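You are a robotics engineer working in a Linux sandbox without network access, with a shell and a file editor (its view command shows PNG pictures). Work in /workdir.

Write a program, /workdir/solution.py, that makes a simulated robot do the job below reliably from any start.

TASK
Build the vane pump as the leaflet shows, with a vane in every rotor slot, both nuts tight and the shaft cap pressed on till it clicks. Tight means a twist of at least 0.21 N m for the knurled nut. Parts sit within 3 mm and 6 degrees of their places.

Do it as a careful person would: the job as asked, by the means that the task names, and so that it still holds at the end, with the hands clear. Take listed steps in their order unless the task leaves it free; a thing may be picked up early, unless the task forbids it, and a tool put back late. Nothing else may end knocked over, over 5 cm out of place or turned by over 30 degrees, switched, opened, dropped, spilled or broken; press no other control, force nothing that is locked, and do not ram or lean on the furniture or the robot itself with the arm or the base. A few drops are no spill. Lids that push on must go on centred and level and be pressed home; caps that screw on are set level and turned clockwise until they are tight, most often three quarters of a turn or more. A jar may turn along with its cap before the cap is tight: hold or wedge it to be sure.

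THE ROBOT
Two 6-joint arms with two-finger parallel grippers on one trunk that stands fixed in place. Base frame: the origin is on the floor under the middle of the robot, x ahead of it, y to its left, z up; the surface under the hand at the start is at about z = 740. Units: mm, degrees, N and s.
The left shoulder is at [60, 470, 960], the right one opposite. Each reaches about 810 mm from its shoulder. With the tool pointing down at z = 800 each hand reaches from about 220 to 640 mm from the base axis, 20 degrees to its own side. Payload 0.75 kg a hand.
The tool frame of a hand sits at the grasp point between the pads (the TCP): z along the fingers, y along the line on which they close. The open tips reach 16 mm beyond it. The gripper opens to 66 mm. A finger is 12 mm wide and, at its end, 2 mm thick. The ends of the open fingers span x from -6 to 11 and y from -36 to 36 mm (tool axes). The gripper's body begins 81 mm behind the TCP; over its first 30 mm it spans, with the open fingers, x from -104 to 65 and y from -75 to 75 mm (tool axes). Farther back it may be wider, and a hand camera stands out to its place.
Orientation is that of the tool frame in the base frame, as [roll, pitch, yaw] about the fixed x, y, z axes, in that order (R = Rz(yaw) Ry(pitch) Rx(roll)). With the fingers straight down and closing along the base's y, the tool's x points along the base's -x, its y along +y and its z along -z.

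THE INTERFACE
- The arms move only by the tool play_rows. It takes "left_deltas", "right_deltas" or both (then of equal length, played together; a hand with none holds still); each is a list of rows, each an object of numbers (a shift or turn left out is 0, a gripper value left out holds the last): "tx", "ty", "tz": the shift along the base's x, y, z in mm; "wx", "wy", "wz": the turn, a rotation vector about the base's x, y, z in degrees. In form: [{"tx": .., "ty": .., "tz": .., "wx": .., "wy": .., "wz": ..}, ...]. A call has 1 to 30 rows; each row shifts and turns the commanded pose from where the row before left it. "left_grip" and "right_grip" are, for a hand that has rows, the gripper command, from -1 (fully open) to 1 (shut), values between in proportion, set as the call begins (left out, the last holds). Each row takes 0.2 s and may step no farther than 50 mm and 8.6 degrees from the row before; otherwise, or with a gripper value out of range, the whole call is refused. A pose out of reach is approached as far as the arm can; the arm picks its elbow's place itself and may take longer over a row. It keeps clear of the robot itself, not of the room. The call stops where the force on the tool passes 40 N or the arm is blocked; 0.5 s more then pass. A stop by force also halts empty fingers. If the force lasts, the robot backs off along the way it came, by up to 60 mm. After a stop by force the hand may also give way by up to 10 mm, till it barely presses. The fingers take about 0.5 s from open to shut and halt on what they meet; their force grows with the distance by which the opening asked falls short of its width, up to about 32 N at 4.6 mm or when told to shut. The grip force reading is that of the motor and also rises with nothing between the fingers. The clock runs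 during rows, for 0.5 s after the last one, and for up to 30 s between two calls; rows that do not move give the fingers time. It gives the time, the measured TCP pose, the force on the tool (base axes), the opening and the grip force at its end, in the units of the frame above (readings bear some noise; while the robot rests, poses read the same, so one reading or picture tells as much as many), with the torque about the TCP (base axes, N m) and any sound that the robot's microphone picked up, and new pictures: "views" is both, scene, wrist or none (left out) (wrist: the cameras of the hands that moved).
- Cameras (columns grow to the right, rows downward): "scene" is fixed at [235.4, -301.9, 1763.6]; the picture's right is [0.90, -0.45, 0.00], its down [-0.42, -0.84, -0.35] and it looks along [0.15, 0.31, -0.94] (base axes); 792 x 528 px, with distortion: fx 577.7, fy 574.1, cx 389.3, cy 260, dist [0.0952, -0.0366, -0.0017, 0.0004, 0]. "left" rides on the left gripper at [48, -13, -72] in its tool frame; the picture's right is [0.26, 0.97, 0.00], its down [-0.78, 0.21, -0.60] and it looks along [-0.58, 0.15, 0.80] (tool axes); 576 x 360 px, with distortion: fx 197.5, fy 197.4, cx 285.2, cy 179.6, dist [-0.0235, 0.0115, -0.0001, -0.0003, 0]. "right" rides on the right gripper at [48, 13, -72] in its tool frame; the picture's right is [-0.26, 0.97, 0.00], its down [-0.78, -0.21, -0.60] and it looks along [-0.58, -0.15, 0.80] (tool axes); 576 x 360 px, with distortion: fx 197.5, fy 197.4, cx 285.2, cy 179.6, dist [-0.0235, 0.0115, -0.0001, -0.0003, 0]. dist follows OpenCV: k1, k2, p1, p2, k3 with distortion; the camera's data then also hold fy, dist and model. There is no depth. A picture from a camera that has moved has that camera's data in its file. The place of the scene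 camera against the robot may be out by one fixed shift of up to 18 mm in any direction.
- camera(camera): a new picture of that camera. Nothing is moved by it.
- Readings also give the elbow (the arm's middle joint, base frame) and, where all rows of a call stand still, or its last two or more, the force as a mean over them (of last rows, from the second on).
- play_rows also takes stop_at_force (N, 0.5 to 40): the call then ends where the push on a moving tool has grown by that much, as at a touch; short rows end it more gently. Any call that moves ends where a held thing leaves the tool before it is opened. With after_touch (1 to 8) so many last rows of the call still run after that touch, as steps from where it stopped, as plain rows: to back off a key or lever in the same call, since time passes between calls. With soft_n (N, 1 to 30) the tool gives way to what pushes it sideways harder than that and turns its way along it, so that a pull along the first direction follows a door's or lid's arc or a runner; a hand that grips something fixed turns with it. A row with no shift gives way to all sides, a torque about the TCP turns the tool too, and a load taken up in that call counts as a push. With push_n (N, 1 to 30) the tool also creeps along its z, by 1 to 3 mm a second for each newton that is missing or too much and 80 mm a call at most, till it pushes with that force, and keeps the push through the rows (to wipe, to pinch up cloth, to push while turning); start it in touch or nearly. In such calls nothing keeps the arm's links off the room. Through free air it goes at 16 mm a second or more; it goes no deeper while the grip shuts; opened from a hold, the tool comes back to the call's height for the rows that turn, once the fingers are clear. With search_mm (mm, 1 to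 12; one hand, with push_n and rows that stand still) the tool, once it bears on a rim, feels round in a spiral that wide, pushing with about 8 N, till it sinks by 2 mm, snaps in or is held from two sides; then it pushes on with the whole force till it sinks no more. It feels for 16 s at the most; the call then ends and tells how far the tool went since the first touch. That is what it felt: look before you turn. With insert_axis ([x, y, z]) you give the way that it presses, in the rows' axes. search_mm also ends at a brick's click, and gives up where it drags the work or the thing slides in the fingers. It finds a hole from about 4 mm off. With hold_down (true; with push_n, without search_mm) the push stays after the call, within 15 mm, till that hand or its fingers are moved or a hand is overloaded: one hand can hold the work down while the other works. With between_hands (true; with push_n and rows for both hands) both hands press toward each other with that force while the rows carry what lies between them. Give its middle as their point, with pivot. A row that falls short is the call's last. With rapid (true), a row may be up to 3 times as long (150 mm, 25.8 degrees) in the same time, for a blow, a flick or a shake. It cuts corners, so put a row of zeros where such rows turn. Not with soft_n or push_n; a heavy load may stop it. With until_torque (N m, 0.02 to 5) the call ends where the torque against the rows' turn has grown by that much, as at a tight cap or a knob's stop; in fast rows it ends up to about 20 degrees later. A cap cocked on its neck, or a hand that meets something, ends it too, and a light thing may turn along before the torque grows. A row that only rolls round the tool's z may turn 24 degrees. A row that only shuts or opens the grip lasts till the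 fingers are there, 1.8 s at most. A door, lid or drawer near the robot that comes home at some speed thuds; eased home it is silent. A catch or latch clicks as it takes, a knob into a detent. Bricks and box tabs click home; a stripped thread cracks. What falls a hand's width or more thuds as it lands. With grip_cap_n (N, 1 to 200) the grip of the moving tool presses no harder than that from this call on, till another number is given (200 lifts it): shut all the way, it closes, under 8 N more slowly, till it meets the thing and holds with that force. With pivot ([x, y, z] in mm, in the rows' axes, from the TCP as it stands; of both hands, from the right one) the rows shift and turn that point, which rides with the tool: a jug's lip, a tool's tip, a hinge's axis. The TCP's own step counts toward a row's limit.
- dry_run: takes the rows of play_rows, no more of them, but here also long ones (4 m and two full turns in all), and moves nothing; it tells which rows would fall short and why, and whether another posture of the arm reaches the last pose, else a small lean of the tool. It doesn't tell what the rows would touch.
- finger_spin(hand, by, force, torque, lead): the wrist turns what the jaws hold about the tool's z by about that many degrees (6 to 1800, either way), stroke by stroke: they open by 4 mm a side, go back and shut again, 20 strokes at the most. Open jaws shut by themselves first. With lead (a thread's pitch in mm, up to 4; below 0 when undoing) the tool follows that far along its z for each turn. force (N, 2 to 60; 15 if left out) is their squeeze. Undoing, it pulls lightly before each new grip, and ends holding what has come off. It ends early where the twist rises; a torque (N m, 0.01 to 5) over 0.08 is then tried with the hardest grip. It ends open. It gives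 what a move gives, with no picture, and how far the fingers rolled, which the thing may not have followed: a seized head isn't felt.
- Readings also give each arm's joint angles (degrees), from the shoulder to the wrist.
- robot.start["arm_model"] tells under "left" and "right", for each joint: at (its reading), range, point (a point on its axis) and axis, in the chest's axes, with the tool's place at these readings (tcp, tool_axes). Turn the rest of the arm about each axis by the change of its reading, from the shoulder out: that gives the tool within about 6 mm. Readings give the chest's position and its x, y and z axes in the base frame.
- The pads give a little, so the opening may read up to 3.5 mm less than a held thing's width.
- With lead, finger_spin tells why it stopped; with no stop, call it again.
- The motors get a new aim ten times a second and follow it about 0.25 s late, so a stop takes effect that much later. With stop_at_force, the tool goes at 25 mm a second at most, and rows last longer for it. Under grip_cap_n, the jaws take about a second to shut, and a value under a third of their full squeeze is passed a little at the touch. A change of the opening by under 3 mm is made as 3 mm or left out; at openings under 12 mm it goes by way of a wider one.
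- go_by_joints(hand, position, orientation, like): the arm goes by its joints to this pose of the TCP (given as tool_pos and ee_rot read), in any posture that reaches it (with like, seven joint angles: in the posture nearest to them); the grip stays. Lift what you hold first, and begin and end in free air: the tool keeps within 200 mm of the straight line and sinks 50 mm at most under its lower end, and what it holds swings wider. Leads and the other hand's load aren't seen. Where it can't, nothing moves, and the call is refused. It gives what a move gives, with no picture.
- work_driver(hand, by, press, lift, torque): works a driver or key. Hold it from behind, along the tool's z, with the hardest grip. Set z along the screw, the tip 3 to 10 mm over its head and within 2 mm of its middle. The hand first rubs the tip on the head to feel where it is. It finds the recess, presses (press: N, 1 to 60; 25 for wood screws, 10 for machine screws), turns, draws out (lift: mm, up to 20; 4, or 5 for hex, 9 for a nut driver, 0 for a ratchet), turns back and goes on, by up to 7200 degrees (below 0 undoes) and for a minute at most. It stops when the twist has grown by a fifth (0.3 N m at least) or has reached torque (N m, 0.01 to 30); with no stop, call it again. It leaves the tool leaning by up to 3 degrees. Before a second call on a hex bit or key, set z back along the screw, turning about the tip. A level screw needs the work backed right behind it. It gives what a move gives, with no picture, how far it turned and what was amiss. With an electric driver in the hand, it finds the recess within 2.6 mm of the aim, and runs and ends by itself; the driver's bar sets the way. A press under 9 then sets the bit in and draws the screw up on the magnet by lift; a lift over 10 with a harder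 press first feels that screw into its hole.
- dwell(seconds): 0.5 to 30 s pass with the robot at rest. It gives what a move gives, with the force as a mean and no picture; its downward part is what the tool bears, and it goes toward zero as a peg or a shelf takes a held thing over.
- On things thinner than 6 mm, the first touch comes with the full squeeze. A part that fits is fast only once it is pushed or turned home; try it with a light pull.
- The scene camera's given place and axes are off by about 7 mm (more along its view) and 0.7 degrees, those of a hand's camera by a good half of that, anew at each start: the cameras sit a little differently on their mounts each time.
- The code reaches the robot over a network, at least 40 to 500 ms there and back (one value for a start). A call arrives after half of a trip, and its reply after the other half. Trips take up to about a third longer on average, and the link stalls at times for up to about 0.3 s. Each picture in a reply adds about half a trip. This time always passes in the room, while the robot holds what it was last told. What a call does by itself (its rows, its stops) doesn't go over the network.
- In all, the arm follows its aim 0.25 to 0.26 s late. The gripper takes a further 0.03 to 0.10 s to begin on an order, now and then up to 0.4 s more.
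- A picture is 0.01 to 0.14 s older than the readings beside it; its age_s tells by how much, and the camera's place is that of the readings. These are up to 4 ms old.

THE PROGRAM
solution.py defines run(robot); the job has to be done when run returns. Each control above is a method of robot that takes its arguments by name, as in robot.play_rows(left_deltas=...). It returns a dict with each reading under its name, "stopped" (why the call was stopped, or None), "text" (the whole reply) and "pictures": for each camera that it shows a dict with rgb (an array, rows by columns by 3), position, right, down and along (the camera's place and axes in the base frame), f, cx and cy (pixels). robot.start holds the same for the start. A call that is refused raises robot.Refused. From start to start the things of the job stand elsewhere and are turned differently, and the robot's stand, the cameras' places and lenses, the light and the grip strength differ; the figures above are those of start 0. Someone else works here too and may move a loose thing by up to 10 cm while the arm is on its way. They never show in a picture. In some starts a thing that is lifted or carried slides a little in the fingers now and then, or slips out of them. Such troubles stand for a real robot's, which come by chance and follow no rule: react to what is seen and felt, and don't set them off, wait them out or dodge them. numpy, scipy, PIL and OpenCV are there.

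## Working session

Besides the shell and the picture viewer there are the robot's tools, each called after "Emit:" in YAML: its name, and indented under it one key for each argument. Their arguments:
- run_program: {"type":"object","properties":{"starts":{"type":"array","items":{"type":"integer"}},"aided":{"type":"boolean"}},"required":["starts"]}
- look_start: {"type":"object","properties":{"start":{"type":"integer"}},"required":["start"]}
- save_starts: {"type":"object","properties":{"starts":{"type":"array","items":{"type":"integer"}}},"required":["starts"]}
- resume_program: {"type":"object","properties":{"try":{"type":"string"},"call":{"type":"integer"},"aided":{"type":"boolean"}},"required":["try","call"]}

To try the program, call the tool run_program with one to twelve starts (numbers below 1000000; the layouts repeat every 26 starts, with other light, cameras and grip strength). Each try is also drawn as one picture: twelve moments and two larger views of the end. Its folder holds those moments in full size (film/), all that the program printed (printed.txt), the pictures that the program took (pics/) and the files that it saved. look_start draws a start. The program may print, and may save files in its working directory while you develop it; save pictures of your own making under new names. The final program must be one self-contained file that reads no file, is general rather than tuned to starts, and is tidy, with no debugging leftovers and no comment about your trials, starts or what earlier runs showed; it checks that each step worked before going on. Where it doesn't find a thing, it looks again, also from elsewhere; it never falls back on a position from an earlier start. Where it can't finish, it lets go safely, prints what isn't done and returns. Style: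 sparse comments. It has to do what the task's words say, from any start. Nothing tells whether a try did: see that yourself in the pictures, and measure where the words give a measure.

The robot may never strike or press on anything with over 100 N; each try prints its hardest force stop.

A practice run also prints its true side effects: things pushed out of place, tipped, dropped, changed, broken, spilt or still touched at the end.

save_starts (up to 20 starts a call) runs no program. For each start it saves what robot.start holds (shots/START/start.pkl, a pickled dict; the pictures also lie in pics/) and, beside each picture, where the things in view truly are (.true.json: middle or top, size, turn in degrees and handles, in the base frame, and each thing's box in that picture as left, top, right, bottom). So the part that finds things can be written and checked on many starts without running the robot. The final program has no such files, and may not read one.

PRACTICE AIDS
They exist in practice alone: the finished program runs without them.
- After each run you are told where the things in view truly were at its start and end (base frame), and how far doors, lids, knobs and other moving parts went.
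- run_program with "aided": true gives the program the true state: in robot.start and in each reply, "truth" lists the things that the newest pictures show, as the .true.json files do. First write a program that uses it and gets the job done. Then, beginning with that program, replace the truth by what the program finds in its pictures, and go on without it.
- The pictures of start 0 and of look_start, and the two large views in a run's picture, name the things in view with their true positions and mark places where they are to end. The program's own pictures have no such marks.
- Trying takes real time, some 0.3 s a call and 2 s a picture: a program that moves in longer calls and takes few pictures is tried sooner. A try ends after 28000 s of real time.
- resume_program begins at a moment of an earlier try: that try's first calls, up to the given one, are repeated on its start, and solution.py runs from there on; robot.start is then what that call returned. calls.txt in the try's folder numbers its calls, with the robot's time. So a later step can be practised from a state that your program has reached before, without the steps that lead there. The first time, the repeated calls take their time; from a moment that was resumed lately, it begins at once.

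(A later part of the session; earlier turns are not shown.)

```bash
cd /workdir; cat src/a_geom.py src/b_shape.py src/c_parts.py
```

```text
"""Builds the vane pump: one hand carries and fits each part while the other watches it."""
import functools
import itertools

import cv2
import numpy as np
from scipy.spatial import ConvexHull
from scipy.spatial.distance import cdist
from scipy.spatial.transform import Rotation

# ---------------------------------------------------------------- geometry (mm, degrees)

TABLE = 740.0
UP = np.array([0.0, 0.0, 1.0])
DEG = np.pi / 180
norm = np.linalg.norm


def rx(a):
    c, s = np.cos(a * DEG), np.sin(a * DEG)
    return np.array([[1, 0, 0], [0, c, -s], [0, s, c]])


def ry(a):
    c, s = np.cos(a * DEG), np.sin(a * DEG)
    return np.array([[c, 0, s], [0, 1, 0], [-s, 0, c]])


def rz(a):
    c, s = np.cos(a * DEG), np.sin(a * DEG)
    return np.array([[c, -s, 0], [s, c, 0], [0, 0, 1]])


def frame(p=(0, 0, 0), R=None):
    M = np.eye(4)
    M[:3, 3] = p
    if R is not None:
        M[:3, :3] = R
    return M


def flat(x=0.0, y=0.0, z=0.0, yaw=0.0):
    return frame((x, y, z), rz(yaw))


def inv(M):
    return frame(-M[:3, :3].T @ M[:3, 3], M[:3, :3].T)


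def xf(M, P):
    return np.asarray(P, float) @ M[:3, :3].T + M[:3, 3]


def turn(w):
    return cv2.Rodrigues(np.asarray(w, float) * DEG)[0]


def delta(A, B):
    """Shift and turn, in the outer axes, that take pose A to pose B."""
    w = cv2.Rodrigues(B[:3, :3] @ A[:3, :3].T)[0][:, 0] / DEG
    return np.concatenate([B[:3, 3] - A[:3, 3], w])


def moved(A, d):
    return frame(A[:3, 3] + d[:3], turn(d[3:]) @ A[:3, :3])


def nudge(d):
    return frame(d[:3], turn(d[3:]))


def local_delta(A, B):
    return delta(np.eye(4), inv(A) @ B)


def shifted(A, d):
    return frame(A[:3, 3] + d, A[:3, :3])


def raised(A, h):
    return shifted(A, UP * h)


def skew(v):
    return np.array([[0, -v[2], v[1]], [v[2], 0, -v[0]], [-v[1], v[0], 0]])


def adjoint(M):
    """Takes a small shift and turn in M's axes to the outer axes."""
    out = np.zeros((6, 6))
    out[:3, :3] = out[3:, 3:] = M[:3, :3]
    out[:3, 3:] = skew(M[:3, 3]) @ M[:3, :3] * DEG
    return out


def wrap(a, period=360):
    return (a + period / 2) % period - period / 2


def heading(v):
    return np.arctan2(v[1], v[0]) / DEG


def yaw_of(M):
    return heading(M[:3, 0])


def tilt_of(M):
    return np.arccos(np.clip(M[2, 2], -1, 1)) / DEG


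def tool(p, azimuth, tilt):
    """Tool pose whose fingers point down and, by tilt, toward azimuth."""
    return frame(p, rz(azimuth) @ ry(-tilt) @ np.diag([-1.0, 1.0, -1.0]))


# ---------------------------------------------------------------- shapes

SPACING = 2.0
FAN = np.arange(16) * np.pi / 8
FACES = np.vstack([np.c_[np.cos(FAN), np.sin(FAN), 0 * FAN], UP, -UP])


class Solid:
    """A convex body, A p <= b; inset is how far inside it its own edge samples may lie."""

    def __init__(self, A, b, centre, radius, inset=0.0):
        self.A, self.b, self.centre, self.radius, self.inset = A, b, np.asarray(centre, float), radius, inset

    def at(self, M, grow=0.0):
        A = self.A @ M[:3, :3].T
        return Solid(A, self.b + A @ M[:3, 3] + grow, xf(M, self.centre), self.radius + 2 * grow, self.inset)

    def distance(self, P):
        return (P @ self.A.T - self.b).max(-1)

    def hides(self, eye, P):
        rate = (P - eye) @ self.A.T
        t = (self.b - self.inset - 0.45 - self.A @ eye) / np.where(np.abs(rate) < 1e-9, 1e-9, rate)
        return np.where(rate < 0, t, 0).max(1).clip(0) < np.where(rate >= 0, t, 1).min(1).clip(None, 1)


def hidden(solids, eye, P):
    """Which of the points P lie behind any of the solids, seen from eye."""
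    out = np.zeros(len(P), bool)
    if len(P) and solids:
        ray, c = P - eye, np.array([s.centre for s in solids]) - eye
        along, length = c @ ray.T, (ray * ray).sum(1)
        t = np.clip(along / length, 0, 1)
        near = (c * c).sum(1)[:, None] - 2 * t * along + t * t * length < np.array([[s.radius ** 2] for s in solids])
        for k in np.flatnonzero(near.any(1)):
            i = np.flatnonzero(near[k] & ~out)
            out[i] = solids[k].hides(eye, P[i])
    return out


class Shape:
    """A thing as edge samples (to fit it), solids and skin points (for sight lines and clearance)."""

    def __init__(self):
        self.P, self.D, self.skin = np.zeros((0, 3)), np.zeros((0, 3)), np.zeros((0, 3))
        self.solids, self.drums = [], []

    def line(self, a, b):
        a, b = np.asarray(a, float), np.asarray(b, float)
        n = int(norm(b - a) / SPACING + 0.5)
        if n:
            self.P = np.vstack([self.P, a + np.outer((np.arange(n) + 0.5) / n, b - a)])
            self.D = np.vstack([self.D, np.tile((b - a) / norm(b - a), (n, 1))])
        return self

    def path(self, points):
            self.line(a, b)
        return self

    def arc(self, at, r, z, a0=0, a1=360, r2=None):
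        r2 = r2 or r
        n = max(int((a1 - a0) * DEG * r / SPACING + 0.5), int((a1 - a0) / 30), 1)
        a = (a0 + (np.arange(n) + 0.5) / n * (a1 - a0)) * DEG
        D = np.c_[-r * np.sin(a), r2 * np.cos(a), 0 * a]
        self.P = np.vstack([self.P, np.c_[at[0] + r * np.cos(a), at[1] + r2 * np.sin(a), 0 * a + z]])
        self.D = np.vstack([self.D, D / norm(D, axis=1)[:, None]])
        return self

    def loop(self, hx, hy, r, z, at=(0, 0)):
        x, y = at
        for k, (sx, sy) in enumerate(((1, 1), (-1, 1), (-1, -1), (1, -1))):
            if r > 1:
                self.arc((x + sx * (hx - r), y + sy * (hy - r)), r, z, 90 * k, 90 * k + 90)
        for s in (1, -1):
            self.line((x - hx + r, y + s * hy, z), (x + hx - r, y + s * hy, z))
            self.line((x + s * hx, y - hy + r, z), (x + s * hx, y + hy - r, z))
        return self

    def block(self, hx, hy, r, z0, z1, at=(0, 0), edges='tbs', bevel=0.0):
        """Upright block with round corners; edges names what shows of it: top, bottom, sides."""
        for name, z in (('t', z1 - bevel), ('b', z0 + bevel)):
            if name in edges:
                self.loop(hx - bevel, hy - bevel, max(r - bevel, 0), z, at)
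        centre, hz = np.array([*at, (z0 + z1) / 2]), (z1 - z0) / 2
        A = FACES if r > 1 else FACES[[0, 4, 8, 12, 16, 17]]
        self.solids.append(Solid(A, np.abs(A) @ (hx - r, hy - r, hz - r) + r + A @ centre, centre,
                                 norm([hx, hy, hz]), bevel))
        if 's' in edges:
            self.drums.append((centre, hx, hy, hz - bevel, r))
        rim = Shape().loop(hx, hy, r, 0, at).P[::2]
        levels = np.linspace(z1, z0, int(2 * hz / (6 if hx < 8 else 25)) + 2)
        self.skin = np.vstack([self.skin] + [rim + UP * z for z in levels])
        return self

    def rod(self, r, z0, z1, at=(0, 0), edges='tbs', bevel=0.0):
        return self.block(r, r, r, z0, z1, at, edges, bevel)

    def hull(self, points):
        points = np.array(points, float)
        planes = np.unique(ConvexHull(points).equations.round(3), axis=0)
        centre = (points.min(0) + points.max(0)) / 2
        self.solids.append(Solid(planes[:, :3], -planes[:, 3], centre, norm(points - centre, axis=1).max()))
        self.skin = np.vstack([self.skin, points])
        return self

    def outline(self, eye):
        """Edge samples, with the side outlines as they show from eye."""
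        P, D = [self.P], [self.D]
        for centre, hx, hy, hz, r in self.drums:
            e = eye - centre
            n = max(int(2 * hz / SPACING), 1)
            z = ((np.arange(n) + 0.5) / n * 2 - 1) * max(hz - 0.7, 0)
            for sx, sy in ((1, 1), (-1, 1), (-1, -1), (1, -1)):
                cx, cy = sx * (hx - r), sy * (hy - r)
                d = np.hypot(e[0] - cx, e[1] - cy)
                if d < r + 0.5:
                    continue
                for side in (1, -1):
                    a = np.arctan2(e[1] - cy, e[0] - cx) + side * np.arccos(r / d)
                    if np.cos(a) * sx >= 0 and np.sin(a) * sy >= 0:
                        P.append(centre + (cx + r * np.cos(a), cy + r * np.sin(a), 0) + np.outer(z, UP))
                        D.append(np.tile(UP, (n, 1)))
        return np.vstack(P), np.vstack(D)


# ---------------------------------------------------------------- the things of the job

STUDS = ((35, 13), (-35, -13))
DOWELS = ((-35, 13), (35, -13))
STUD_TOP = 61.5
BODY_TOP = TABLE + 62


class Kind:
    """A kind of thing. Its frame stands at the middle of its foot; spots are points of its colour.

    It looks the same turned by period (0: round) and is gripped across width, down to grip_height."""

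    def __init__(self, name, shape, colour, spots, period, width=None, grip_height=None, weight=0.0):
        self.name, self.shape, self.colour, self.period = name, shape, colour, period
        self.spots = np.array(spots, float)
        self.width, self.grip_height, self.weight = width, grip_height, weight
        self.low, self.high = shape.skin.min(0), shape.skin.max(0)
        self.height = self.high[2]
        self.middle = (self.low + self.high) / 2
        self.radius = norm(self.high - self.middle)


def grid(xs, ys, zs):
    return list(itertools.product(xs, ys, zs))


def plate(height, bevel, bore=None, ports=False):
    s = Shape().block(48, 29, 15.5, 0, height, bevel=bevel)
    for z in (0, height):
        for stud, dowel in zip(STUDS, DOWELS):
            s.arc(stud, 4.4, z).arc(dowel, 3.2, z)
        if bore:
            s.arc((0, 0), bore[0], z, r2=bore[1])
        for x, y, _ in grid((-15, 15), (-8.8, 8.8), [0] * ports):
            s.arc((x, y), 2.2, z)
    return s


def body():
    s = Shape().block(48, 29, 15.5, -12, 0, edges='ts', bevel=0.2).block(47, 28, 15, -46, -12, edges='')
    s.block(87.3, 59, 5, -62, -46, edges='t').block(71, 25, 10, -46, -34, edges='')
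    s.block(34, 8, 0, -37, -12, (0, -35), edges='').arc((0, 0), 7.1, 0)
    for stud, dowel in zip(STUDS, DOWELS):
        s.rod(3.8, 0, STUD_TOP - 1.5, stud, 's').rod(2.8, STUD_TOP - 1.5, STUD_TOP, stud, 't').arc(dowel, 3.05, 0)
    return s


def rotor():
    s = Shape().rod(21.5, 0, 22, edges='s', bevel=0.3)
    for k in range(6):
        M = flat(yaw=60 * k)
        s.arc((0, 0), 21.2, 21.7, 60 * k + 8, 60 * k + 52).arc((0, 0), 21.2, 0.3, 60 * k + 7, 60 * k + 53)
        s.path(xf(M, [(21, 2.5, 21.7), (9.5, 2.5, 21.7), (9.5, -2.5, 21.7), (21, -2.5, 21.7)]))
        s.path(xf(M, [(6.4, 3.6, 21.7), (6.4, -3.6, 21.7)]))
        for side in (2.3, -2.3):
            s.path(xf(M, [(21.4, side, 1), (21.4, side, 21)]))
    return s


def board():
    s = Shape().block(124, 98, 0, 0, 10)
    for x in (-89, -41, 41, 89):
        s.block(4, 90, 0, 10, 18, (x, 0), edges='t')
    return s


def leaflet():
    corners = [(x, y, z) for x, z in ((0, 0), (149, 257)) for y in (-210, 210)]
    s = Shape().path([corners[k] for k in (0, 1, 3, 2, 0)]).hull(corners + [(200, -210, 0), (200, 210, 0)])
    s.skin = np.vstack([s.skin, s.P[::4]])
    return s


def plate_spots(z):
    return grid((-40, -24, 0, 24, 40), (-22, 22), [z]) + grid((-42, -28, 28, 42), [0], [z])


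BASE = Kind('pump body', body(), 'dark', grid((-75, -40, 0, 40, 75), (-52, 50), [-46]) + grid((-80, 80), (-30, 0, 30), [-46]), 180)
TRAY = Kind('tray', Shape().block(110, 63, 5, 0, 26, bevel=0.3), 'blue',
            grid(range(-100, 101, 40), (-56, -20, 10, 56), [26]), 360)
BOARD = Kind('board', board(), 'wood', grid((-114, -65, -15, 15, 65, 114), (-92, -50, 0, 50, 92), [10]), 180)
LEAFLET = Kind('leaflet', leaflet(), 'paper', [(0.58 * z, y, z) for z in (8, 60, 120, 180) for y in range(-195, 196, 65)], 360)
PIN = Kind('dowel pin', Shape().rod(3, 0, 56, bevel=0.35), 'metal', grid([0], [0], range(4, 56, 6)), 0, 6, 45)
SHAFT = Kind('shaft', Shape().rod(7, 0, 30, bevel=0.5).rod(6.5, 30, 52, edges='s').rod(5.8, 52, 94, edges='ts', bevel=0.5),
             'metal', grid([0], [0], range(5, 94, 7)), 60, 11.6, 70, 0.5)
ROTOR = Kind('rotor', rotor(), 'metal', [rz(30 + 60 * k) @ (15, 0, 22) for k in range(6)], 60, 43, 10, 1.5)
VANE = Kind('vane', Shape().block(5.8, 2.1, 0, 0, 22, bevel=0.25), 'brown', grid((-3, 3), [0], (4, 11, 18)), 180, 4.2, 13.5)
BRONZE = Kind('bronze plate', plate(8, 0.3, (7.5, 7.5), True), 'bronze', plate_spots(8), 180, 58, 1, 2.0)
RING = Kind('cam ring', plate(22, 0.3, (25.7, 22.6)), 'iron', grid((-42, -30, 30, 42), (-21, 0, 21), [22]), 180, 58, 8, 3.0)
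STEEL = Kind('steel plate', plate(8, 0.3, (6.5, 6.5), True), 'grey', plate_spots(8), 180, 58, 1, 2.0)
COVER = Kind('cover', plate(13, 0.6).rod(14.3, 13, 18.5, bevel=0.3).arc((0, 0), 5.9, 18.5), 'pale', plate_spots(13), 180, 58, 2.5, 1.5)
NUT = Kind('nut', Shape().rod(14, 10, 22, bevel=0.6).rod(8.7, 0, 10, edges='bs').arc((0, 0), 4.1, 22), 'brass',
           grid((-8, 8), (-8, 8), [17]) + [(0, 0, 12)], 0, 28, 11.5)
CAP = Kind('cap', Shape().rod(9, 0, 16, bevel=0.6), 'red', grid((-4, 4), (-4, 4), [10]), 0, 18, 5)

TRAY_PLACES = ([(PIN, flat(x, 39, 10)) for x in (-90, -50)] + [(SHAFT, flat(0, 39, 4)), (ROTOR, flat(70, 33, 26))]
               + [(VANE, flat(x, -43, 19, 90)) for x in range(-90, 91, 36)])
BOARD_PLACES = [(BRONZE, flat(65, -52, 18)), (STEEL, flat(65, 52, 18))]

# Colours as middle and spread of log(red / green), log(blue / green) and log(green).
COLOURS = {
    'blue': ((-0.42, 0.58, 4.4), (0.3, 0.25, 1.0)),
    'wood': ((0.3, -0.52, 4.8), (0.14, 0.25, 0.7)),
    'bronze': ((0.4, -0.8, 4.7), (0.17, 0.33, 0.8)),
    'brown': ((0.5, -0.4, 4.0), (0.24, 0.4, 0.9)),
    'brass': ((0.12, -0.9, 4.9), (0.14, 0.32, 0.8)),
    'red': ((1.1, -0.1, 4.1), (0.42, 0.25, 0.9)),
    'dark': ((0.0, 0.02, 3.5), (0.16, 0.16, 0.6)),
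    'iron': ((-0.02, 0.02, 3.9), (0.16, 0.16, 0.7)),
    'grey': ((0.0, 0.02, 4.7), (0.12, 0.15, 0.55)),
    'pale': ((0.0, -0.03, 5.2), (0.1, 0.14, 0.45)),
    'paper': ((0.02, -0.08, 5.3), (0.1, 0.13, 0.4)),
    'metal': ((-0.05, -0.03, 4.8), (0.16, 0.16, 0.8)),
}

# ---------------------------------------------------------------- the hand, in its tool frame

OPEN = 66.0
PINCH = np.array([3.1, 0.0, 12.0])
CAMERA = {'right': frame((48.3, 12.8, -72.3), Rotation.from_matrix(
    [[-0.2561, -0.7757, -0.5768], [0.9667, -0.2056, -0.1527], [0, -0.5967, 0.8025]]).as_matrix())}
CAMERA['left'] = np.diag([1, -1, 1, 1]) @ CAMERA['right'] @ np.diag([-1, 1, 1, 1])


@functools.lru_cache(None)
def hand_shape(opening):
    s = Shape()
    for side in (1, -1):
        def finger(points):
            return (np.array(points, float) + (0, opening / 2, 0)) * (1, side, 1)
        s.path(finger([(8.6, 3.3, 14.0), (17.7, 23.4, -32.0)])).path(finger([(-2.6, 0.2, 13.9), (-25.7, 6.7, -50.2)]))
        s.path(finger([(7.2, -0.05, 16.3), (-0.8, -0.05, 16.3)]))
        waist = grid((19.4, -22.3), (5.7, 27.2), [-40.5])
        s.hull(finger(grid((8.1, -1.8), (0, 2.3), [16.3]) + waist))
        s.hull(finger(waist + [(x, y, z) for x, z in ((29, -44), (36, -56), (35, -72), (20, -84), (-32, -65), (-28, -84))
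                               for y in (6, 32)]))
    s.hull(grid((-38, 38), (-80, 80), (-77, -130))).hull(grid((30, 69), (-30, 30), (-70, -116)))
    return s.hull(grid((-109, -30), (-30, 30), (-80, -160))).hull(grid((-40, 40), (-40, 40), (-130, -230)))
```

```bash
cd /workdir; cat src/d_view.py src/e_kin.py
```

```text
# ---------------------------------------------------------------- pictures

class View:
    """One picture: its lens, its stated pose and its fields of edges and colours."""

    def __init__(self, picture, tones=(0, 255)):
        self.rgb = np.asarray(picture['rgb'])
        self.size = np.array(self.rgb.shape[1::-1])
        u, _, vt = np.linalg.svd(np.array([picture['right'], picture['down'], picture['along']], float).T)
        self.pose = frame(picture['position'], u @ vt)
        self.K = np.array([[picture['f'], 0, picture['cx']],
                           [0, picture.get('fy', picture['f']), picture['cy']], [0, 0, 1]], float)
        self.dist = np.array(picture.get('dist', np.zeros(5)), float)
        self.limit = (self.rays([(0, 0), self.size])[:, :2] ** 2).sum(1).max() * 1.1
        soft = cv2.GaussianBlur(np.sqrt(np.clip(self.rgb, *tones).astype(np.float32) + 10) * 16, (0, 0), 0.75)
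        gx, gy = (cv2.Scharr(soft, -1, *d, scale=1 / 32) for d in ((1, 0), (0, 1)))
        self.energy = np.dstack([(gx * gx - gy * gy).sum(2), (2 * gx * gy).sum(2)])
        strength = np.hypot(self.energy[..., 0], self.energy[..., 1])
        self.faint = max(2.6 * np.sqrt(np.median(strength[::3, ::3])), 3.0)
        self.field = self.energy / (strength + (1.5 * self.faint) ** 2)[..., None]
        self.colours = {}

    def likeness(self, colour):
        if colour not in self.colours:
            r, g, b = cv2.split(np.log(cv2.GaussianBlur(self.rgb.astype(np.float32), (0, 0), 0.7) + 4))
            off = sum(((c - m) / s) ** 2 for c, m, s in zip((r - g, b - g, g), *COLOURS[colour]))
            self.colours[colour] = 1 / (1 + (off / 4) ** 3)
        return self.colours[colour]

    def sample(self, image, C):
        uv = np.clip(self.pixels(C) + 0.5, 0, self.size - 1).astype(int)
        return image[uv[..., 1], uv[..., 0]]

    def pixels(self, C):
        z = np.maximum(C[..., 2], 1e-3)
        x, y = C[..., 0] / z, C[..., 1] / z
        r = np.minimum(x * x + y * y, self.limit)
        k1, k2, p1, p2, k3 = self.dist
        g = 1 + r * (k1 + r * (k2 + r * k3))
        return np.stack([self.K[0, 0] * (x * g + 2 * p1 * x * y + p2 * (r + 2 * x * x)) + self.K[0, 2],
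                         self.K[1, 1] * (y * g + p1 * (r + 2 * y * y) + 2 * p2 * x * y) + self.K[1, 2]], -1)

    def rays(self, uv):
        n = cv2.undistortPoints(np.array(uv, float).reshape(-1, 1, 2), self.K, self.dist)[:, 0]
        return np.c_[n, np.ones(len(n))]

    def shows(self, C):
        uv = self.pixels(C)
        return (C[..., 2] > 15) & (uv > 3).all(-1) & (uv < self.size - 4).all(-1)

    def normals(self, C, D):
        """Pixels of edge samples, the edges' normals there and the pixel length each stands for."""
        uv, ahead = self.pixels(np.stack([C, C + 0.05 * D]))
        t = (ahead - uv) * 20
        length = norm(t, axis=-1) + 1e-9
        return uv, t[..., ::-1] * (1, -1) / length[..., None], length * SPACING

    def edges_near(self, uv, n, spread):
        """Offset along n of the likeliest edge near each pixel, and the trust in it."""
        reach = int(2.2 * spread + 2)
        d = np.arange(-reach, reach + 0.1, 0.5)
        at = (uv[:, None] + d[None, :, None] * n[:, None]).astype(np.float32)
        e = cv2.remap(self.energy, at[..., 0], at[..., 1], cv2.INTER_CUBIC)
        g = np.sqrt(np.maximum(e[..., 0] * (n[:, :1] ** 2 - n[:, 1:] ** 2) + e[..., 1] * 2 * n[:, :1] * n[:, 1:], 0))
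        a, b, c = g[:, :-2], g[:, 1:-1], g[:, 2:]
        peak = (b >= a) & (b > c)
        offset = d[1:-1] + peak * 0.25 * (a - c) / np.minimum(a - 2 * b + c, -1e-6)
        trust = peak * b * b / (b * b + self.faint ** 2) * np.exp(-0.5 * (offset / spread) ** 2)
        pick = np.arange(len(uv)), (trust * (b + 3 * self.faint) ** 0.3).argmax(1)
        return offset[pick], trust[pick]


class Sight:
    """Edge samples P, D of a thing that should show in a view; M below is its pose in the camera."""

    def __init__(self, view, P, D, weight):
        self.view, self.P, self.D, self.weight = view, P, D, weight
        self.size = weight.sum()

    @classmethod
    def of(cls, view, shape, M, screens=(), most=300):
        """screens are solids, in the camera's frame, that may hide the shape."""
        eye = inv(M)[:3, 3]
        P, D = shape.outline(eye)
        keep = view.shows(xf(M, P)) & ~hidden(shape.solids, eye, P)
        P, D = P[keep], D[keep]
        length = view.normals(xf(M, P), D @ M[:3, :3].T)[2]
        step = max(2.0, length.sum() / most)
        keep = np.diff(np.floor(np.cumsum(length) / step), prepend=0) > 0
        keep[keep] = ~hidden(screens, np.zeros(3), xf(M, P[keep]))
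        return cls(view, P[keep], D[keep], np.clip(length[keep], step, max(step, 6.0)) / 4)

    def project(self, M):
        return self.view.normals(xf(M, self.P), self.D @ M[:3, :3].T)[:2]

    def score(self, M, spread=1.0):
        """Share of the edges that the picture bears out."""
        if len(self.P) < 4:
            return 0.0
        return np.average(self.view.edges_near(*self.project(M), spread)[1], weights=self.weight)

    def slopes(self, M, n):
        """How far each sample moves along n for a small shift and turn of the thing in its own axes."""
        C = xf(M, self.P)
        a = n * self.view.K[[0, 1], [0, 1]] / C[:, 2:]
        a = np.c_[a, -(a * C[:, :2]).sum(1) / C[:, 2]] @ M[:3, :3]
        return np.c_[a, np.cross(self.P, a) * DEG]

    def blur(self, M, cov):
        """How many pixels the edges may be off, given the pose's covariance."""
        J = self.slopes(M, self.project(M)[1])
        return np.sqrt(np.percentile(((J @ cov) * J).sum(1), 80).clip(0))

    def terms(self, M, spread):
        uv, n = self.project(M)
        offset, trust = self.view.edges_near(uv, n, spread)
        J = self.slopes(M, n)
        w = trust * self.weight / (0.6 + 0.5 * spread ** 2)
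        return J.T @ (J * w[:, None]), J.T @ (w * offset)

    def settle(self, M, prior, cov, spreads):
        """Pose near M that fits the edges best, drawn toward prior by its covariance."""
        for spread in spreads:
            H, g = self.terms(M, spread)
            M = M @ nudge(np.linalg.solve(np.eye(6) + cov @ H, cov @ g - local_delta(prior, M)))
        return M

    def shifts(self, M, reach, count=3):
        """Poses like M, shifted in the picture by up to reach, that lie best on its edges: (score, pose)."""
        uv, n = self.project(M)
        field = cv2.copyMakeBorder(self.view.field, reach, reach, reach, reach, cv2.BORDER_CONSTANT)
        windows = np.lib.stride_tricks.sliding_window_view(field, (2 * reach + 1,) * 2, axis=(0, 1))
        u, v = np.clip(uv.round(), 0, self.view.size - 1).astype(int).T
        direction = np.c_[n[:, 0] ** 2 - n[:, 1] ** 2, 2 * n[:, 0] * n[:, 1]] * (self.weight / self.size)[:, None]
        total = cv2.GaussianBlur(np.tensordot(direction.astype(np.float32), windows[v, u], 2), (0, 0), 0.9)
        v, u = np.nonzero(total >= cv2.dilate(total, np.ones((5, 5))))
        found, middle = [], uv.mean(0)
        for i in np.argsort(-total[v, u])[:count]:
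            a, b = (r / norm(r) for r in self.view.rays([middle, middle + (u[i] - reach, v[i] - reach)]))
            found.append((total[v[i], u[i]], frame(R=turn(np.cross(a, b) / DEG)) @ M))
        return found

    def search(self, prior, cov, tries=4):
        """The pose within the prior's covariance that the picture bears out best, and its score."""
        blur, starts = self.blur(prior, cov), [prior]
        information = np.linalg.inv(cov + np.eye(6) * 1e-3)

        def surprise(M):
            d = local_delta(prior, M)
            return d @ information @ d

        if blur > 1.6:
            J = self.slopes(prior, self.project(prior)[1])
            n = self.project(prior)[1]
            J -= n @ np.linalg.lstsq(n, J, rcond=1e-3)[0]
            root = np.linalg.cholesky(cov + np.eye(6) * 1e-6)
            _, warp, modes = np.linalg.svd(J @ root / np.sqrt(len(J)), full_matrices=False)
            steps = [np.linspace(-2.2, 2.2, 2 * min(int(w / 1.3), most) + 1) if w > 1.3 else [0]
                     for w, most in zip(warp, (3, 1))]
            found = []
            for a in itertools.product(*steps):
                for value, M in self.shifts(prior @ nudge(root @ modes[:2].T @ a), int(min(3 * blur + 2, 45))):
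                    found.append((value - 0.004 * np.dot(a, a), M))
            starts += [M for _, M in sorted(found, key=lambda f: -f[0])[:tries]]
        wide = min(max(blur, 1.3), 3.0)
        poses = [self.settle(M, prior, cov, (wide, wide, 0.5 * wide + 0.6, 1.3, 1.1)) for M in starts]
        scores = [self.score(M) - surprise(M) * min(0.006, 0.25 / self.size) for M in poses]
        return poses[int(np.argmax(scores))], max(scores)


# ---------------------------------------------------------------- the arms' kinematics

SIDES = {'left': 1, 'right': -1}
LOWEST = np.array([-120, -70, 31, -170, 12, -170.0])
HIGHEST = np.array([120, 67, 170, 170, 122, 170.0])
CRANK, BONE, WRIST = 59.55, 300.0, 199.8
FLANGE = ry(90)


def shoulder(hand):
    return np.array([60, 470.0 * SIDES[hand], 960])


def chain(hand, q):
    """The tool's pose, and each joint's axis and a point on it."""
    s = -SIDES[hand]
    R1 = rz(s * q[0]) @ ry(q[1])
    R3 = R1 @ ry(q[2] - 90)
    R4 = R3 @ rx(s * q[3])
    R6 = R4 @ ry(q[4]) @ rx(s * q[5])
    top = shoulder(hand)
    elbow = top + R1 @ (CRANK, 0, BONE)
    wrist = elbow + R3[:, 0] * BONE
    axes = np.array([s * UP, R1[:, 1], R1[:, 1], s * R3[:, 0], R4[:, 1], s * R6[:, 0]])
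    return frame(wrist + R6[:, 0] * WRIST, R6 @ FLANGE), axes, np.array([top, top, elbow, wrist, wrist, wrist])


def forward(hand, q):
    return chain(hand, q)[0]


def jacobian(hand, q, point):
    """Shift of a point that rides with the tool, and the tool's turn, per degree of each joint."""
    _, axes, points = chain(hand, q)
    return np.vstack([np.cross(axes, point - points).T * DEG, axes.T])


def inverse(hand, M):
    """Joint angles for one tool pose or a stack of them, with the wrist bent down; NaN out of reach."""
    s = -SIDES[hand]
    w = M[..., :3, 3] - M[..., :3, 2] * WRIST - shoulder(hand)
    d, upper, crank = norm(w, axis=-1), np.hypot(CRANK, BONE), np.arctan2(CRANK, BONE)
    with np.errstate(invalid='ignore'):
        q2 = np.pi + crank - np.arccos((upper ** 2 + BONE ** 2 - d * d) / (2 * BONE * upper))
        q1 = (np.arctan2(np.hypot(w[..., 0], w[..., 1]), w[..., 2]) - crank
              - np.arccos((upper ** 2 + d * d - BONE ** 2) / (2 * upper * d)))
    q0, pitch = np.arctan2(w[..., 1], w[..., 0]), q1 + q2 - np.pi / 2
    x = np.stack([np.cos(q0) * np.cos(pitch), np.sin(q0) * np.cos(pitch), -np.sin(pitch)], -1)
    y = np.stack([-np.sin(q0), np.cos(q0), 0 * q0], -1)
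    W = np.stack([x, y, np.cross(x, y)], -2) @ M[..., :3, :3] @ FLANGE.T
    return np.stack([s * q0, q1, q2, s * np.arctan2(W[..., 1, 0], -W[..., 2, 0]), np.arccos(np.clip(W[..., 0, 0], -1, 1)),
                     s * np.arctan2(W[..., 0, 1], W[..., 0, 2])], -1) / DEG


def strain(q):
    """0 for an easy posture, rising toward the joints' ends, full stretch and a straight wrist; inf beyond."""
    with np.errstate(invalid='ignore'):
        room = np.minimum(q - LOWEST, HIGHEST - q)
        cost = (np.maximum(1 - room / (10, 8, 25, 25, 18, 15), 0) ** 2).sum(-1)
        return np.where((room >= 0).all(-1), cost, np.inf)
```

```bash
cd /workdir; cat src/f_world.py
```

```text
# ---------------------------------------------------------------- what is known, and how well

STATES = 204
FLOOR = np.diag([0.1, 0.1, 0.1, 0.15, 0.15, 0.15]) ** 2
JOINT_ERROR = np.array([0.8, 1.0, 1.0, 2.0, 2.0, 2.5])
JOINT_PLAY = np.array([0.25, 0.35, 0.35, 0.7, 0.7, 0.7])


class Node:
    """A pose under a parent; its error has six entries in the world's covariance."""

    def __init__(self, world, parent=None, M=np.eye(4), sigma=np.zeros(6)):
        self.world, self.index = world, world.claim(self)
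        self.put(parent, M, sigma)

    def put(self, parent, M, sigma):
        self.parent, self.M = parent, M
        self.world.P[self.index] = self.world.P[:, self.index] = 0
        self.doubt(sigma)

    def doubt(self, sigma):
        sigma = np.asarray(sigma, float)
        self.world.P[self.index, self.index] += sigma if sigma.ndim == 2 else np.diag(sigma ** 2)

    def pose(self):
        return self.parent.pose() @ self.M if self.parent else self.M

    def slope(self):
        J = self.parent.slope() if self.parent else np.zeros((6, STATES))
        J[:, self.index] += adjoint(self.pose())
        return J

    def correct(self, dx):
        self.M = self.M @ nudge(dx[self.index])


class Hand:
    """A tool frame: the joints as read, plus a lasting error and a play that changes as they move."""

    def __init__(self, world, name):
        self.world, self.name, self.parent = world, name, None
        self.index, self.play_index = world.claim(self), world.claim()
        self.q, self.offset, self.play = None, np.zeros(6), np.zeros(6)
        self.opening = OPEN
        world.P[self.index, self.index] = np.diag(JOINT_ERROR ** 2)
        world.P[self.play_index, self.play_index] = np.diag(JOINT_PLAY ** 2)
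        self.camera = Node(world, self, CAMERA[name], (2.5, 3.2, 5.5, 0.35, 0.35, 0.35))

    def read(self, q, opening):
        if self.q is not None:
            step = np.abs(q - self.q)
            self.forget(np.where(step > 0.05, step, 0).clip(0, 1.5) / 40 + norm(step) / 70)
        self.q, self.opening = q, opening

    def forget(self, amount):
        keep, P, i = np.exp(-amount * np.ones(6)), self.world.P, self.play_index
        self.play *= keep
        P[i] *= keep[:, None]
        P[:, i] *= keep
        P[i, i] += np.diag(JOINT_PLAY ** 2 * (1 - keep ** 2))

    def error(self):
        return self.offset + self.play

    def joints(self):
        return self.q + self.error()

    def pose(self):
        return forward(self.name, self.joints())

    def slope(self):
        J = np.zeros((6, STATES))
        J[:, self.index] = J[:, self.play_index] = jacobian(self.name, self.joints(), np.zeros(3))
        return J

    def correct(self, dx):
        self.offset += dx[self.index]
        self.play += dx[self.play_index]

    def shape(self):
        return hand_shape(round(self.opening))


class Thing(Node):
    def __init__(self, world, kind):
        super().__init__(world)
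        self.kind, self.known, self.fitted = kind, False, False
        self.score = self.size = 0.0
        world.things.append(self)

    def put(self, parent, M, sigma):
        super().put(parent, M, sigma)
        self.known = True

    def root(self):
        return self.parent.root() if isinstance(self.parent, Thing) else self

    def middle(self):
        return xf(self.pose(), self.kind.middle)

    def solids(self, M=np.eye(4)):
        M = M @ self.pose()
        return [s.at(M) for s in self.kind.shape.solids]


class World:
    """Poses of hands, cameras and things, kept in one Kalman filter that is fed with edges."""

    def __init__(self):
        self.P, self.nodes, self.used, self.things = np.zeros((STATES, STATES)), [], 0, []
        self.hands = {name: Hand(self, name) for name in SIDES}
        self.scene = Node(self)

    def claim(self, node=None):
        self.nodes += [node] if node else []
        self.used += 6
        return slice(self.used - 6, self.used)

    def known(self):
        return [t for t in self.things if t.known]

    def correct(self, dx):
        for node in self.nodes:
            node.correct(dx)

    def relative(self, camera, node):
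        """The node's pose in the camera's frame, and its slope by the state in the node's own axes."""
        pose = node.pose()
        return inv(camera.pose()) @ pose, adjoint(inv(pose)) @ (node.slope() - camera.slope())

    def screens(self, camera):
        """Solids in the camera's frame, by their owner."""
        back = inv(camera.pose())
        out = {t: t.solids(back) for t in self.known()}
        for hand in self.hands.values():
            solids, M = hand.shape().solids, back @ hand.pose()
            out[hand] = [s.at(M, 0.9) for s in solids[:4]] if camera.parent is hand else [s.at(M, 1.5) for s in solids]
        return out

    def sights(self, view, camera, things):
        screens, back = self.screens(camera), inv(camera.pose())
        out = {}
        for t in things:
            M = back @ t.pose()
            if view.shows(xf(M, t.kind.shape.skin[::3])).any():
                sight = Sight.of(view, t.kind.shape, M, [s for o, solids in screens.items() if o is not t for s in solids])
                if len(sight.P) >= 4:
                    out[t] = sight
        return out

    def absorb(self, camera, lead, M, sights):
        """Takes in the edges of the sights, starting with lead at pose M in the camera."""
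        now, A = self.relative(camera, lead)
        total = self.P @ A.T @ np.linalg.solve(A @ self.P @ A.T + FLOOR * 0.1, local_delta(now, M))
        self.correct(total)
        sights = sights()
        if not sights:
            self.correct(-total)
            return sights
        for spread in (1.6, 1.3, 1.0, 1.0):
            rows, pulls = [], []
            for node, sight in sights.items():
                M, A = self.relative(camera, node)
                H, g = sight.terms(M, spread)
                soften = np.linalg.inv(np.eye(6) + H @ FLOOR)
                rows.append((A, soften @ H @ A))
                pulls.append(soften @ g)
            A, HA = (np.vstack(part) for part in zip(*rows))
            gain = np.linalg.solve(np.eye(len(A)) + A @ self.P @ HA.T, A @ self.P).T
            dx = gain @ (np.concatenate(pulls) + HA @ total) - total
            self.correct(dx)
            total += dx
        self.P -= gain @ HA @ self.P
        self.P = (self.P + self.P.T) / 2
        return sights

    def observe(self, view, camera, group, least=0.4, start=None, more=np.zeros((6, 6))):
        """Fits a group of things that lie firmly together. None: not in view; False: not borne out.

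        more is a further covariance of the group's pose, which is kept if the group is found."""
        lead = group[0]
        M, A = self.relative(camera, lead)
        if start is None:
            sights = self.sights(view, camera, group)
            if sum(s.size for s in sights.values()) < 7:
                return None
            inner = {t: inv(lead.pose()) @ t.pose() for t in sights}
            whole = Sight(view, np.vstack([xf(inner[t], s.P) for t, s in sights.items()]),
                          np.vstack([s.D @ inner[t][:3, :3].T for t, s in sights.items()]),
                          np.concatenate([s.weight for s in sights.values()]))
            start, score = whole.search(M, A @ self.P @ A.T + FLOOR + more)
            if score < least:
                return False
            lead.doubt(more)
        for t, sight in self.absorb(camera, lead, start, lambda: self.sights(view, camera, group)).items():
            score = sight.score(self.relative(camera, t)[0])
            t.score = (t.score * t.size + score * sight.size) / (t.size + sight.size)
            t.size += sight.size
        return True

    def group(self, lead):
        return [lead] + [t for t in self.known() if t is not lead and t.root() is lead]

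    def calibrate(self, picture, hand):
        """Finds where a hand's camera sits from the outline of its fingers."""
        view, shape = View(picture, (62, 110)), hand_shape(round(hand.opening, 1))
        view.faint = 5.0
        M, A = self.relative(hand.camera, hand)
        keep = view.shows(xf(M, shape.P))
        sight = Sight(view, shape.P[keep], shape.D[keep], np.ones(keep.sum()))
        cov = A @ self.P @ A.T
        wide = min(max(2 * sight.blur(M, cov), 2), 14)
        poses = [sight.settle(M, M, cov, np.geomspace(spread, 1.2, 14)) for spread in (wide, wide / 2)]
        M = max(poses + [sight.search(M, cov)[0]], key=sight.score)
        if sight.score(M) < 0.68:
            return False
        self.absorb(hand.camera, hand, M, lambda: {hand: sight})
        return True

    def colour_score(self, view, camera, kind, pose, screens):
        C = xf(inv(camera.pose()) @ pose, kind.spots)
        C = C[view.shows(C) & ~hidden(screens, np.zeros(3), C)]
        return view.sample(view.likeness(kind.colour), C).mean() if len(C) >= 0.25 * len(kind.spots) else 0.0

    def candidates(self, view, camera, kind, rest, area, count):
        """Poses, turned about the vertical from rest, where the picture has the kind's colour: (value, pose)."""
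        spots, skin = xf(rest, kind.spots), xf(rest, kind.shape.skin)
        level = spots[:, 2].min() if kind is LEAFLET else spots[:, 2].mean()
        spots = spots[np.abs(spots[:, 2] - level) < 30, :2]
        step = float(np.clip(kind.radius / 14, 1.5, 5))
        pad = norm(skin[:, :2], axis=1).max() + 14
        x, y = np.meshgrid(np.arange(area[0] - pad, area[1] + pad, step), np.arange(area[2] - pad, area[3] + pad, step))
        points, eye = np.stack([x, y, 0 * x + level], -1), camera.pose()[:3, 3]
        C = xf(inv(camera.pose()), points)
        like = np.where(view.shows(C), view.sample(view.likeness(kind.colour), C), 0.25).astype(np.float32)
        lit = like > 0.3
        behind = C[lit] * (eye[2] - TABLE) / (eye[2] - level)
        taken = [s for o, solids in self.screens(camera).items() if getattr(o, 'kind', 0) not in (BOARD, TRAY) for s in solids]
        like[lit] *= 1 - 0.6 * hidden(taken, np.zeros(3), behind)
        like = cv2.GaussianBlur(like, (0, 0), 1.0)
        rim = np.array([(skin[np.argmax(skin @ d)] + 11 * d)[:2] for d in FACES[:16]])
        if kind is LEAFLET:
            rim = np.r_[spots - (22, 0), [(4, -222), (4, 222)] * 2]
        period = kind.period if tilt_of(rest) < 10 or tilt_of(rest) > 170 else 360
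        yaws = np.arange(-30, 31, 5) if kind is LEAFLET else np.arange(0, period, 10 if kind.radius > 80 else 15) - 180
        best, best_yaw, n = np.full(like.shape, -1, np.float32), np.zeros(like.shape), int(pad / step) + 4
        for yaw in yaws if len(yaws) else [0]:
            kernel = np.zeros((2 * n + 1,) * 2, np.float32)
            for P, weight in ((spots, 1), (rim, -0.7)):
                u, v = (P @ rz(yaw)[:2, :2].T / step + n + 0.5).astype(int).T
                np.add.at(kernel, (v, u), weight / len(P))
            value = cv2.filter2D(like, -1, kernel)
            best_yaw[value > best] = yaw
            best = np.maximum(best, value)
        inside = (x > area[0]) & (x < area[1]) & (y > area[2]) & (y < area[3])
        v, u = np.nonzero((best >= cv2.dilate(best, np.ones((9, 9)))) & inside & (best > 0.16))
        return [(best[v[i], u[i]], flat(x[v[i], u[i]], y[v[i], u[i]], 0, best_yaw[v[i], u[i]]) @ rest)
                for i in np.argsort(-best[v, u])[:count]]

    def find(self, view, camera, kind, rests, area, lean, count=6):
        """Looks for a thing within area: (score, pose, the level pose that it was sought from) or None.

        rests are the ways it may lie; lean is the spread of its height and of its tilt."""
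        back, eye = inv(camera.pose()), camera.pose()[:3, 3]
        screens = [s for o, solids in self.screens(camera).items() if getattr(o, 'kind', 0) is not BOARD for s in solids]
        found = []
        for rest in rests:
            for value, pose in self.candidates(view, camera, kind, rest, area, count):
                ray = (pose[:3, 3] - eye) / (pose[2, 3] - eye[2])
                cov = np.diag([3.5, 3.5, 0, lean[1], lean[1], 6 if kind.period or tilt_of(rest) > 10 else 0]) ** 2
                cov[:3, :3] += np.outer(ray, ray) * lean[0] ** 2
                back_turn = adjoint(frame(R=pose[:3, :3].T))
                cov, M = back_turn @ cov @ back_turn.T, back @ pose
                sight = Sight.of(view, kind.shape, M, screens, 160)
                if len(sight.P) < 6:
                    continue
                prior, M = M, sight.search(M, cov)[0]
                sight = Sight.of(view, kind.shape, M, screens)
                if len(sight.P) < 6:
                    continue
                M = sight.settle(M, prior, cov, (1.5, 1.2, 1.0))
                share = min(sight.size / max(Sight.of(view, kind.shape, M, (), 100).size, 1) * 1.4, 1)
                colour = self.colour_score(view, camera, kind, camera.pose() @ M, screens)
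                score = sight.score(M) * np.sqrt(colour * share * min(value + 0.45, 1))
                found.append((score, camera.pose() @ M, pose))
        return max(found, key=lambda f: f[0], default=None)

    def enter(self, view, camera, thing, found, lean):
        """Enters a thing where find saw it."""
        _, pose, level = found
        spin = heading((pose[:3, :3] @ level[:3, :3].T)[:, 0])
        level = frame((*pose[:2, 3], level[2, 3]), rz(spin) @ level[:3, :3])
        thing.put(None, level, lying_doubt(level, 30, *lean, 15 if thing.kind.period or tilt_of(level) > 10 else 0))
        self.observe(view, camera, [thing], start=inv(camera.pose()) @ pose)


def lying_doubt(pose, across, height, tilt, yaw):
    """Covariance in a pose's own axes from spreads in the room's axes."""
    A = adjoint(frame(R=pose[:3, :3].T))
    return A @ np.diag([across, across, height, tilt, tilt, yaw]) ** 2 @ A.T
```

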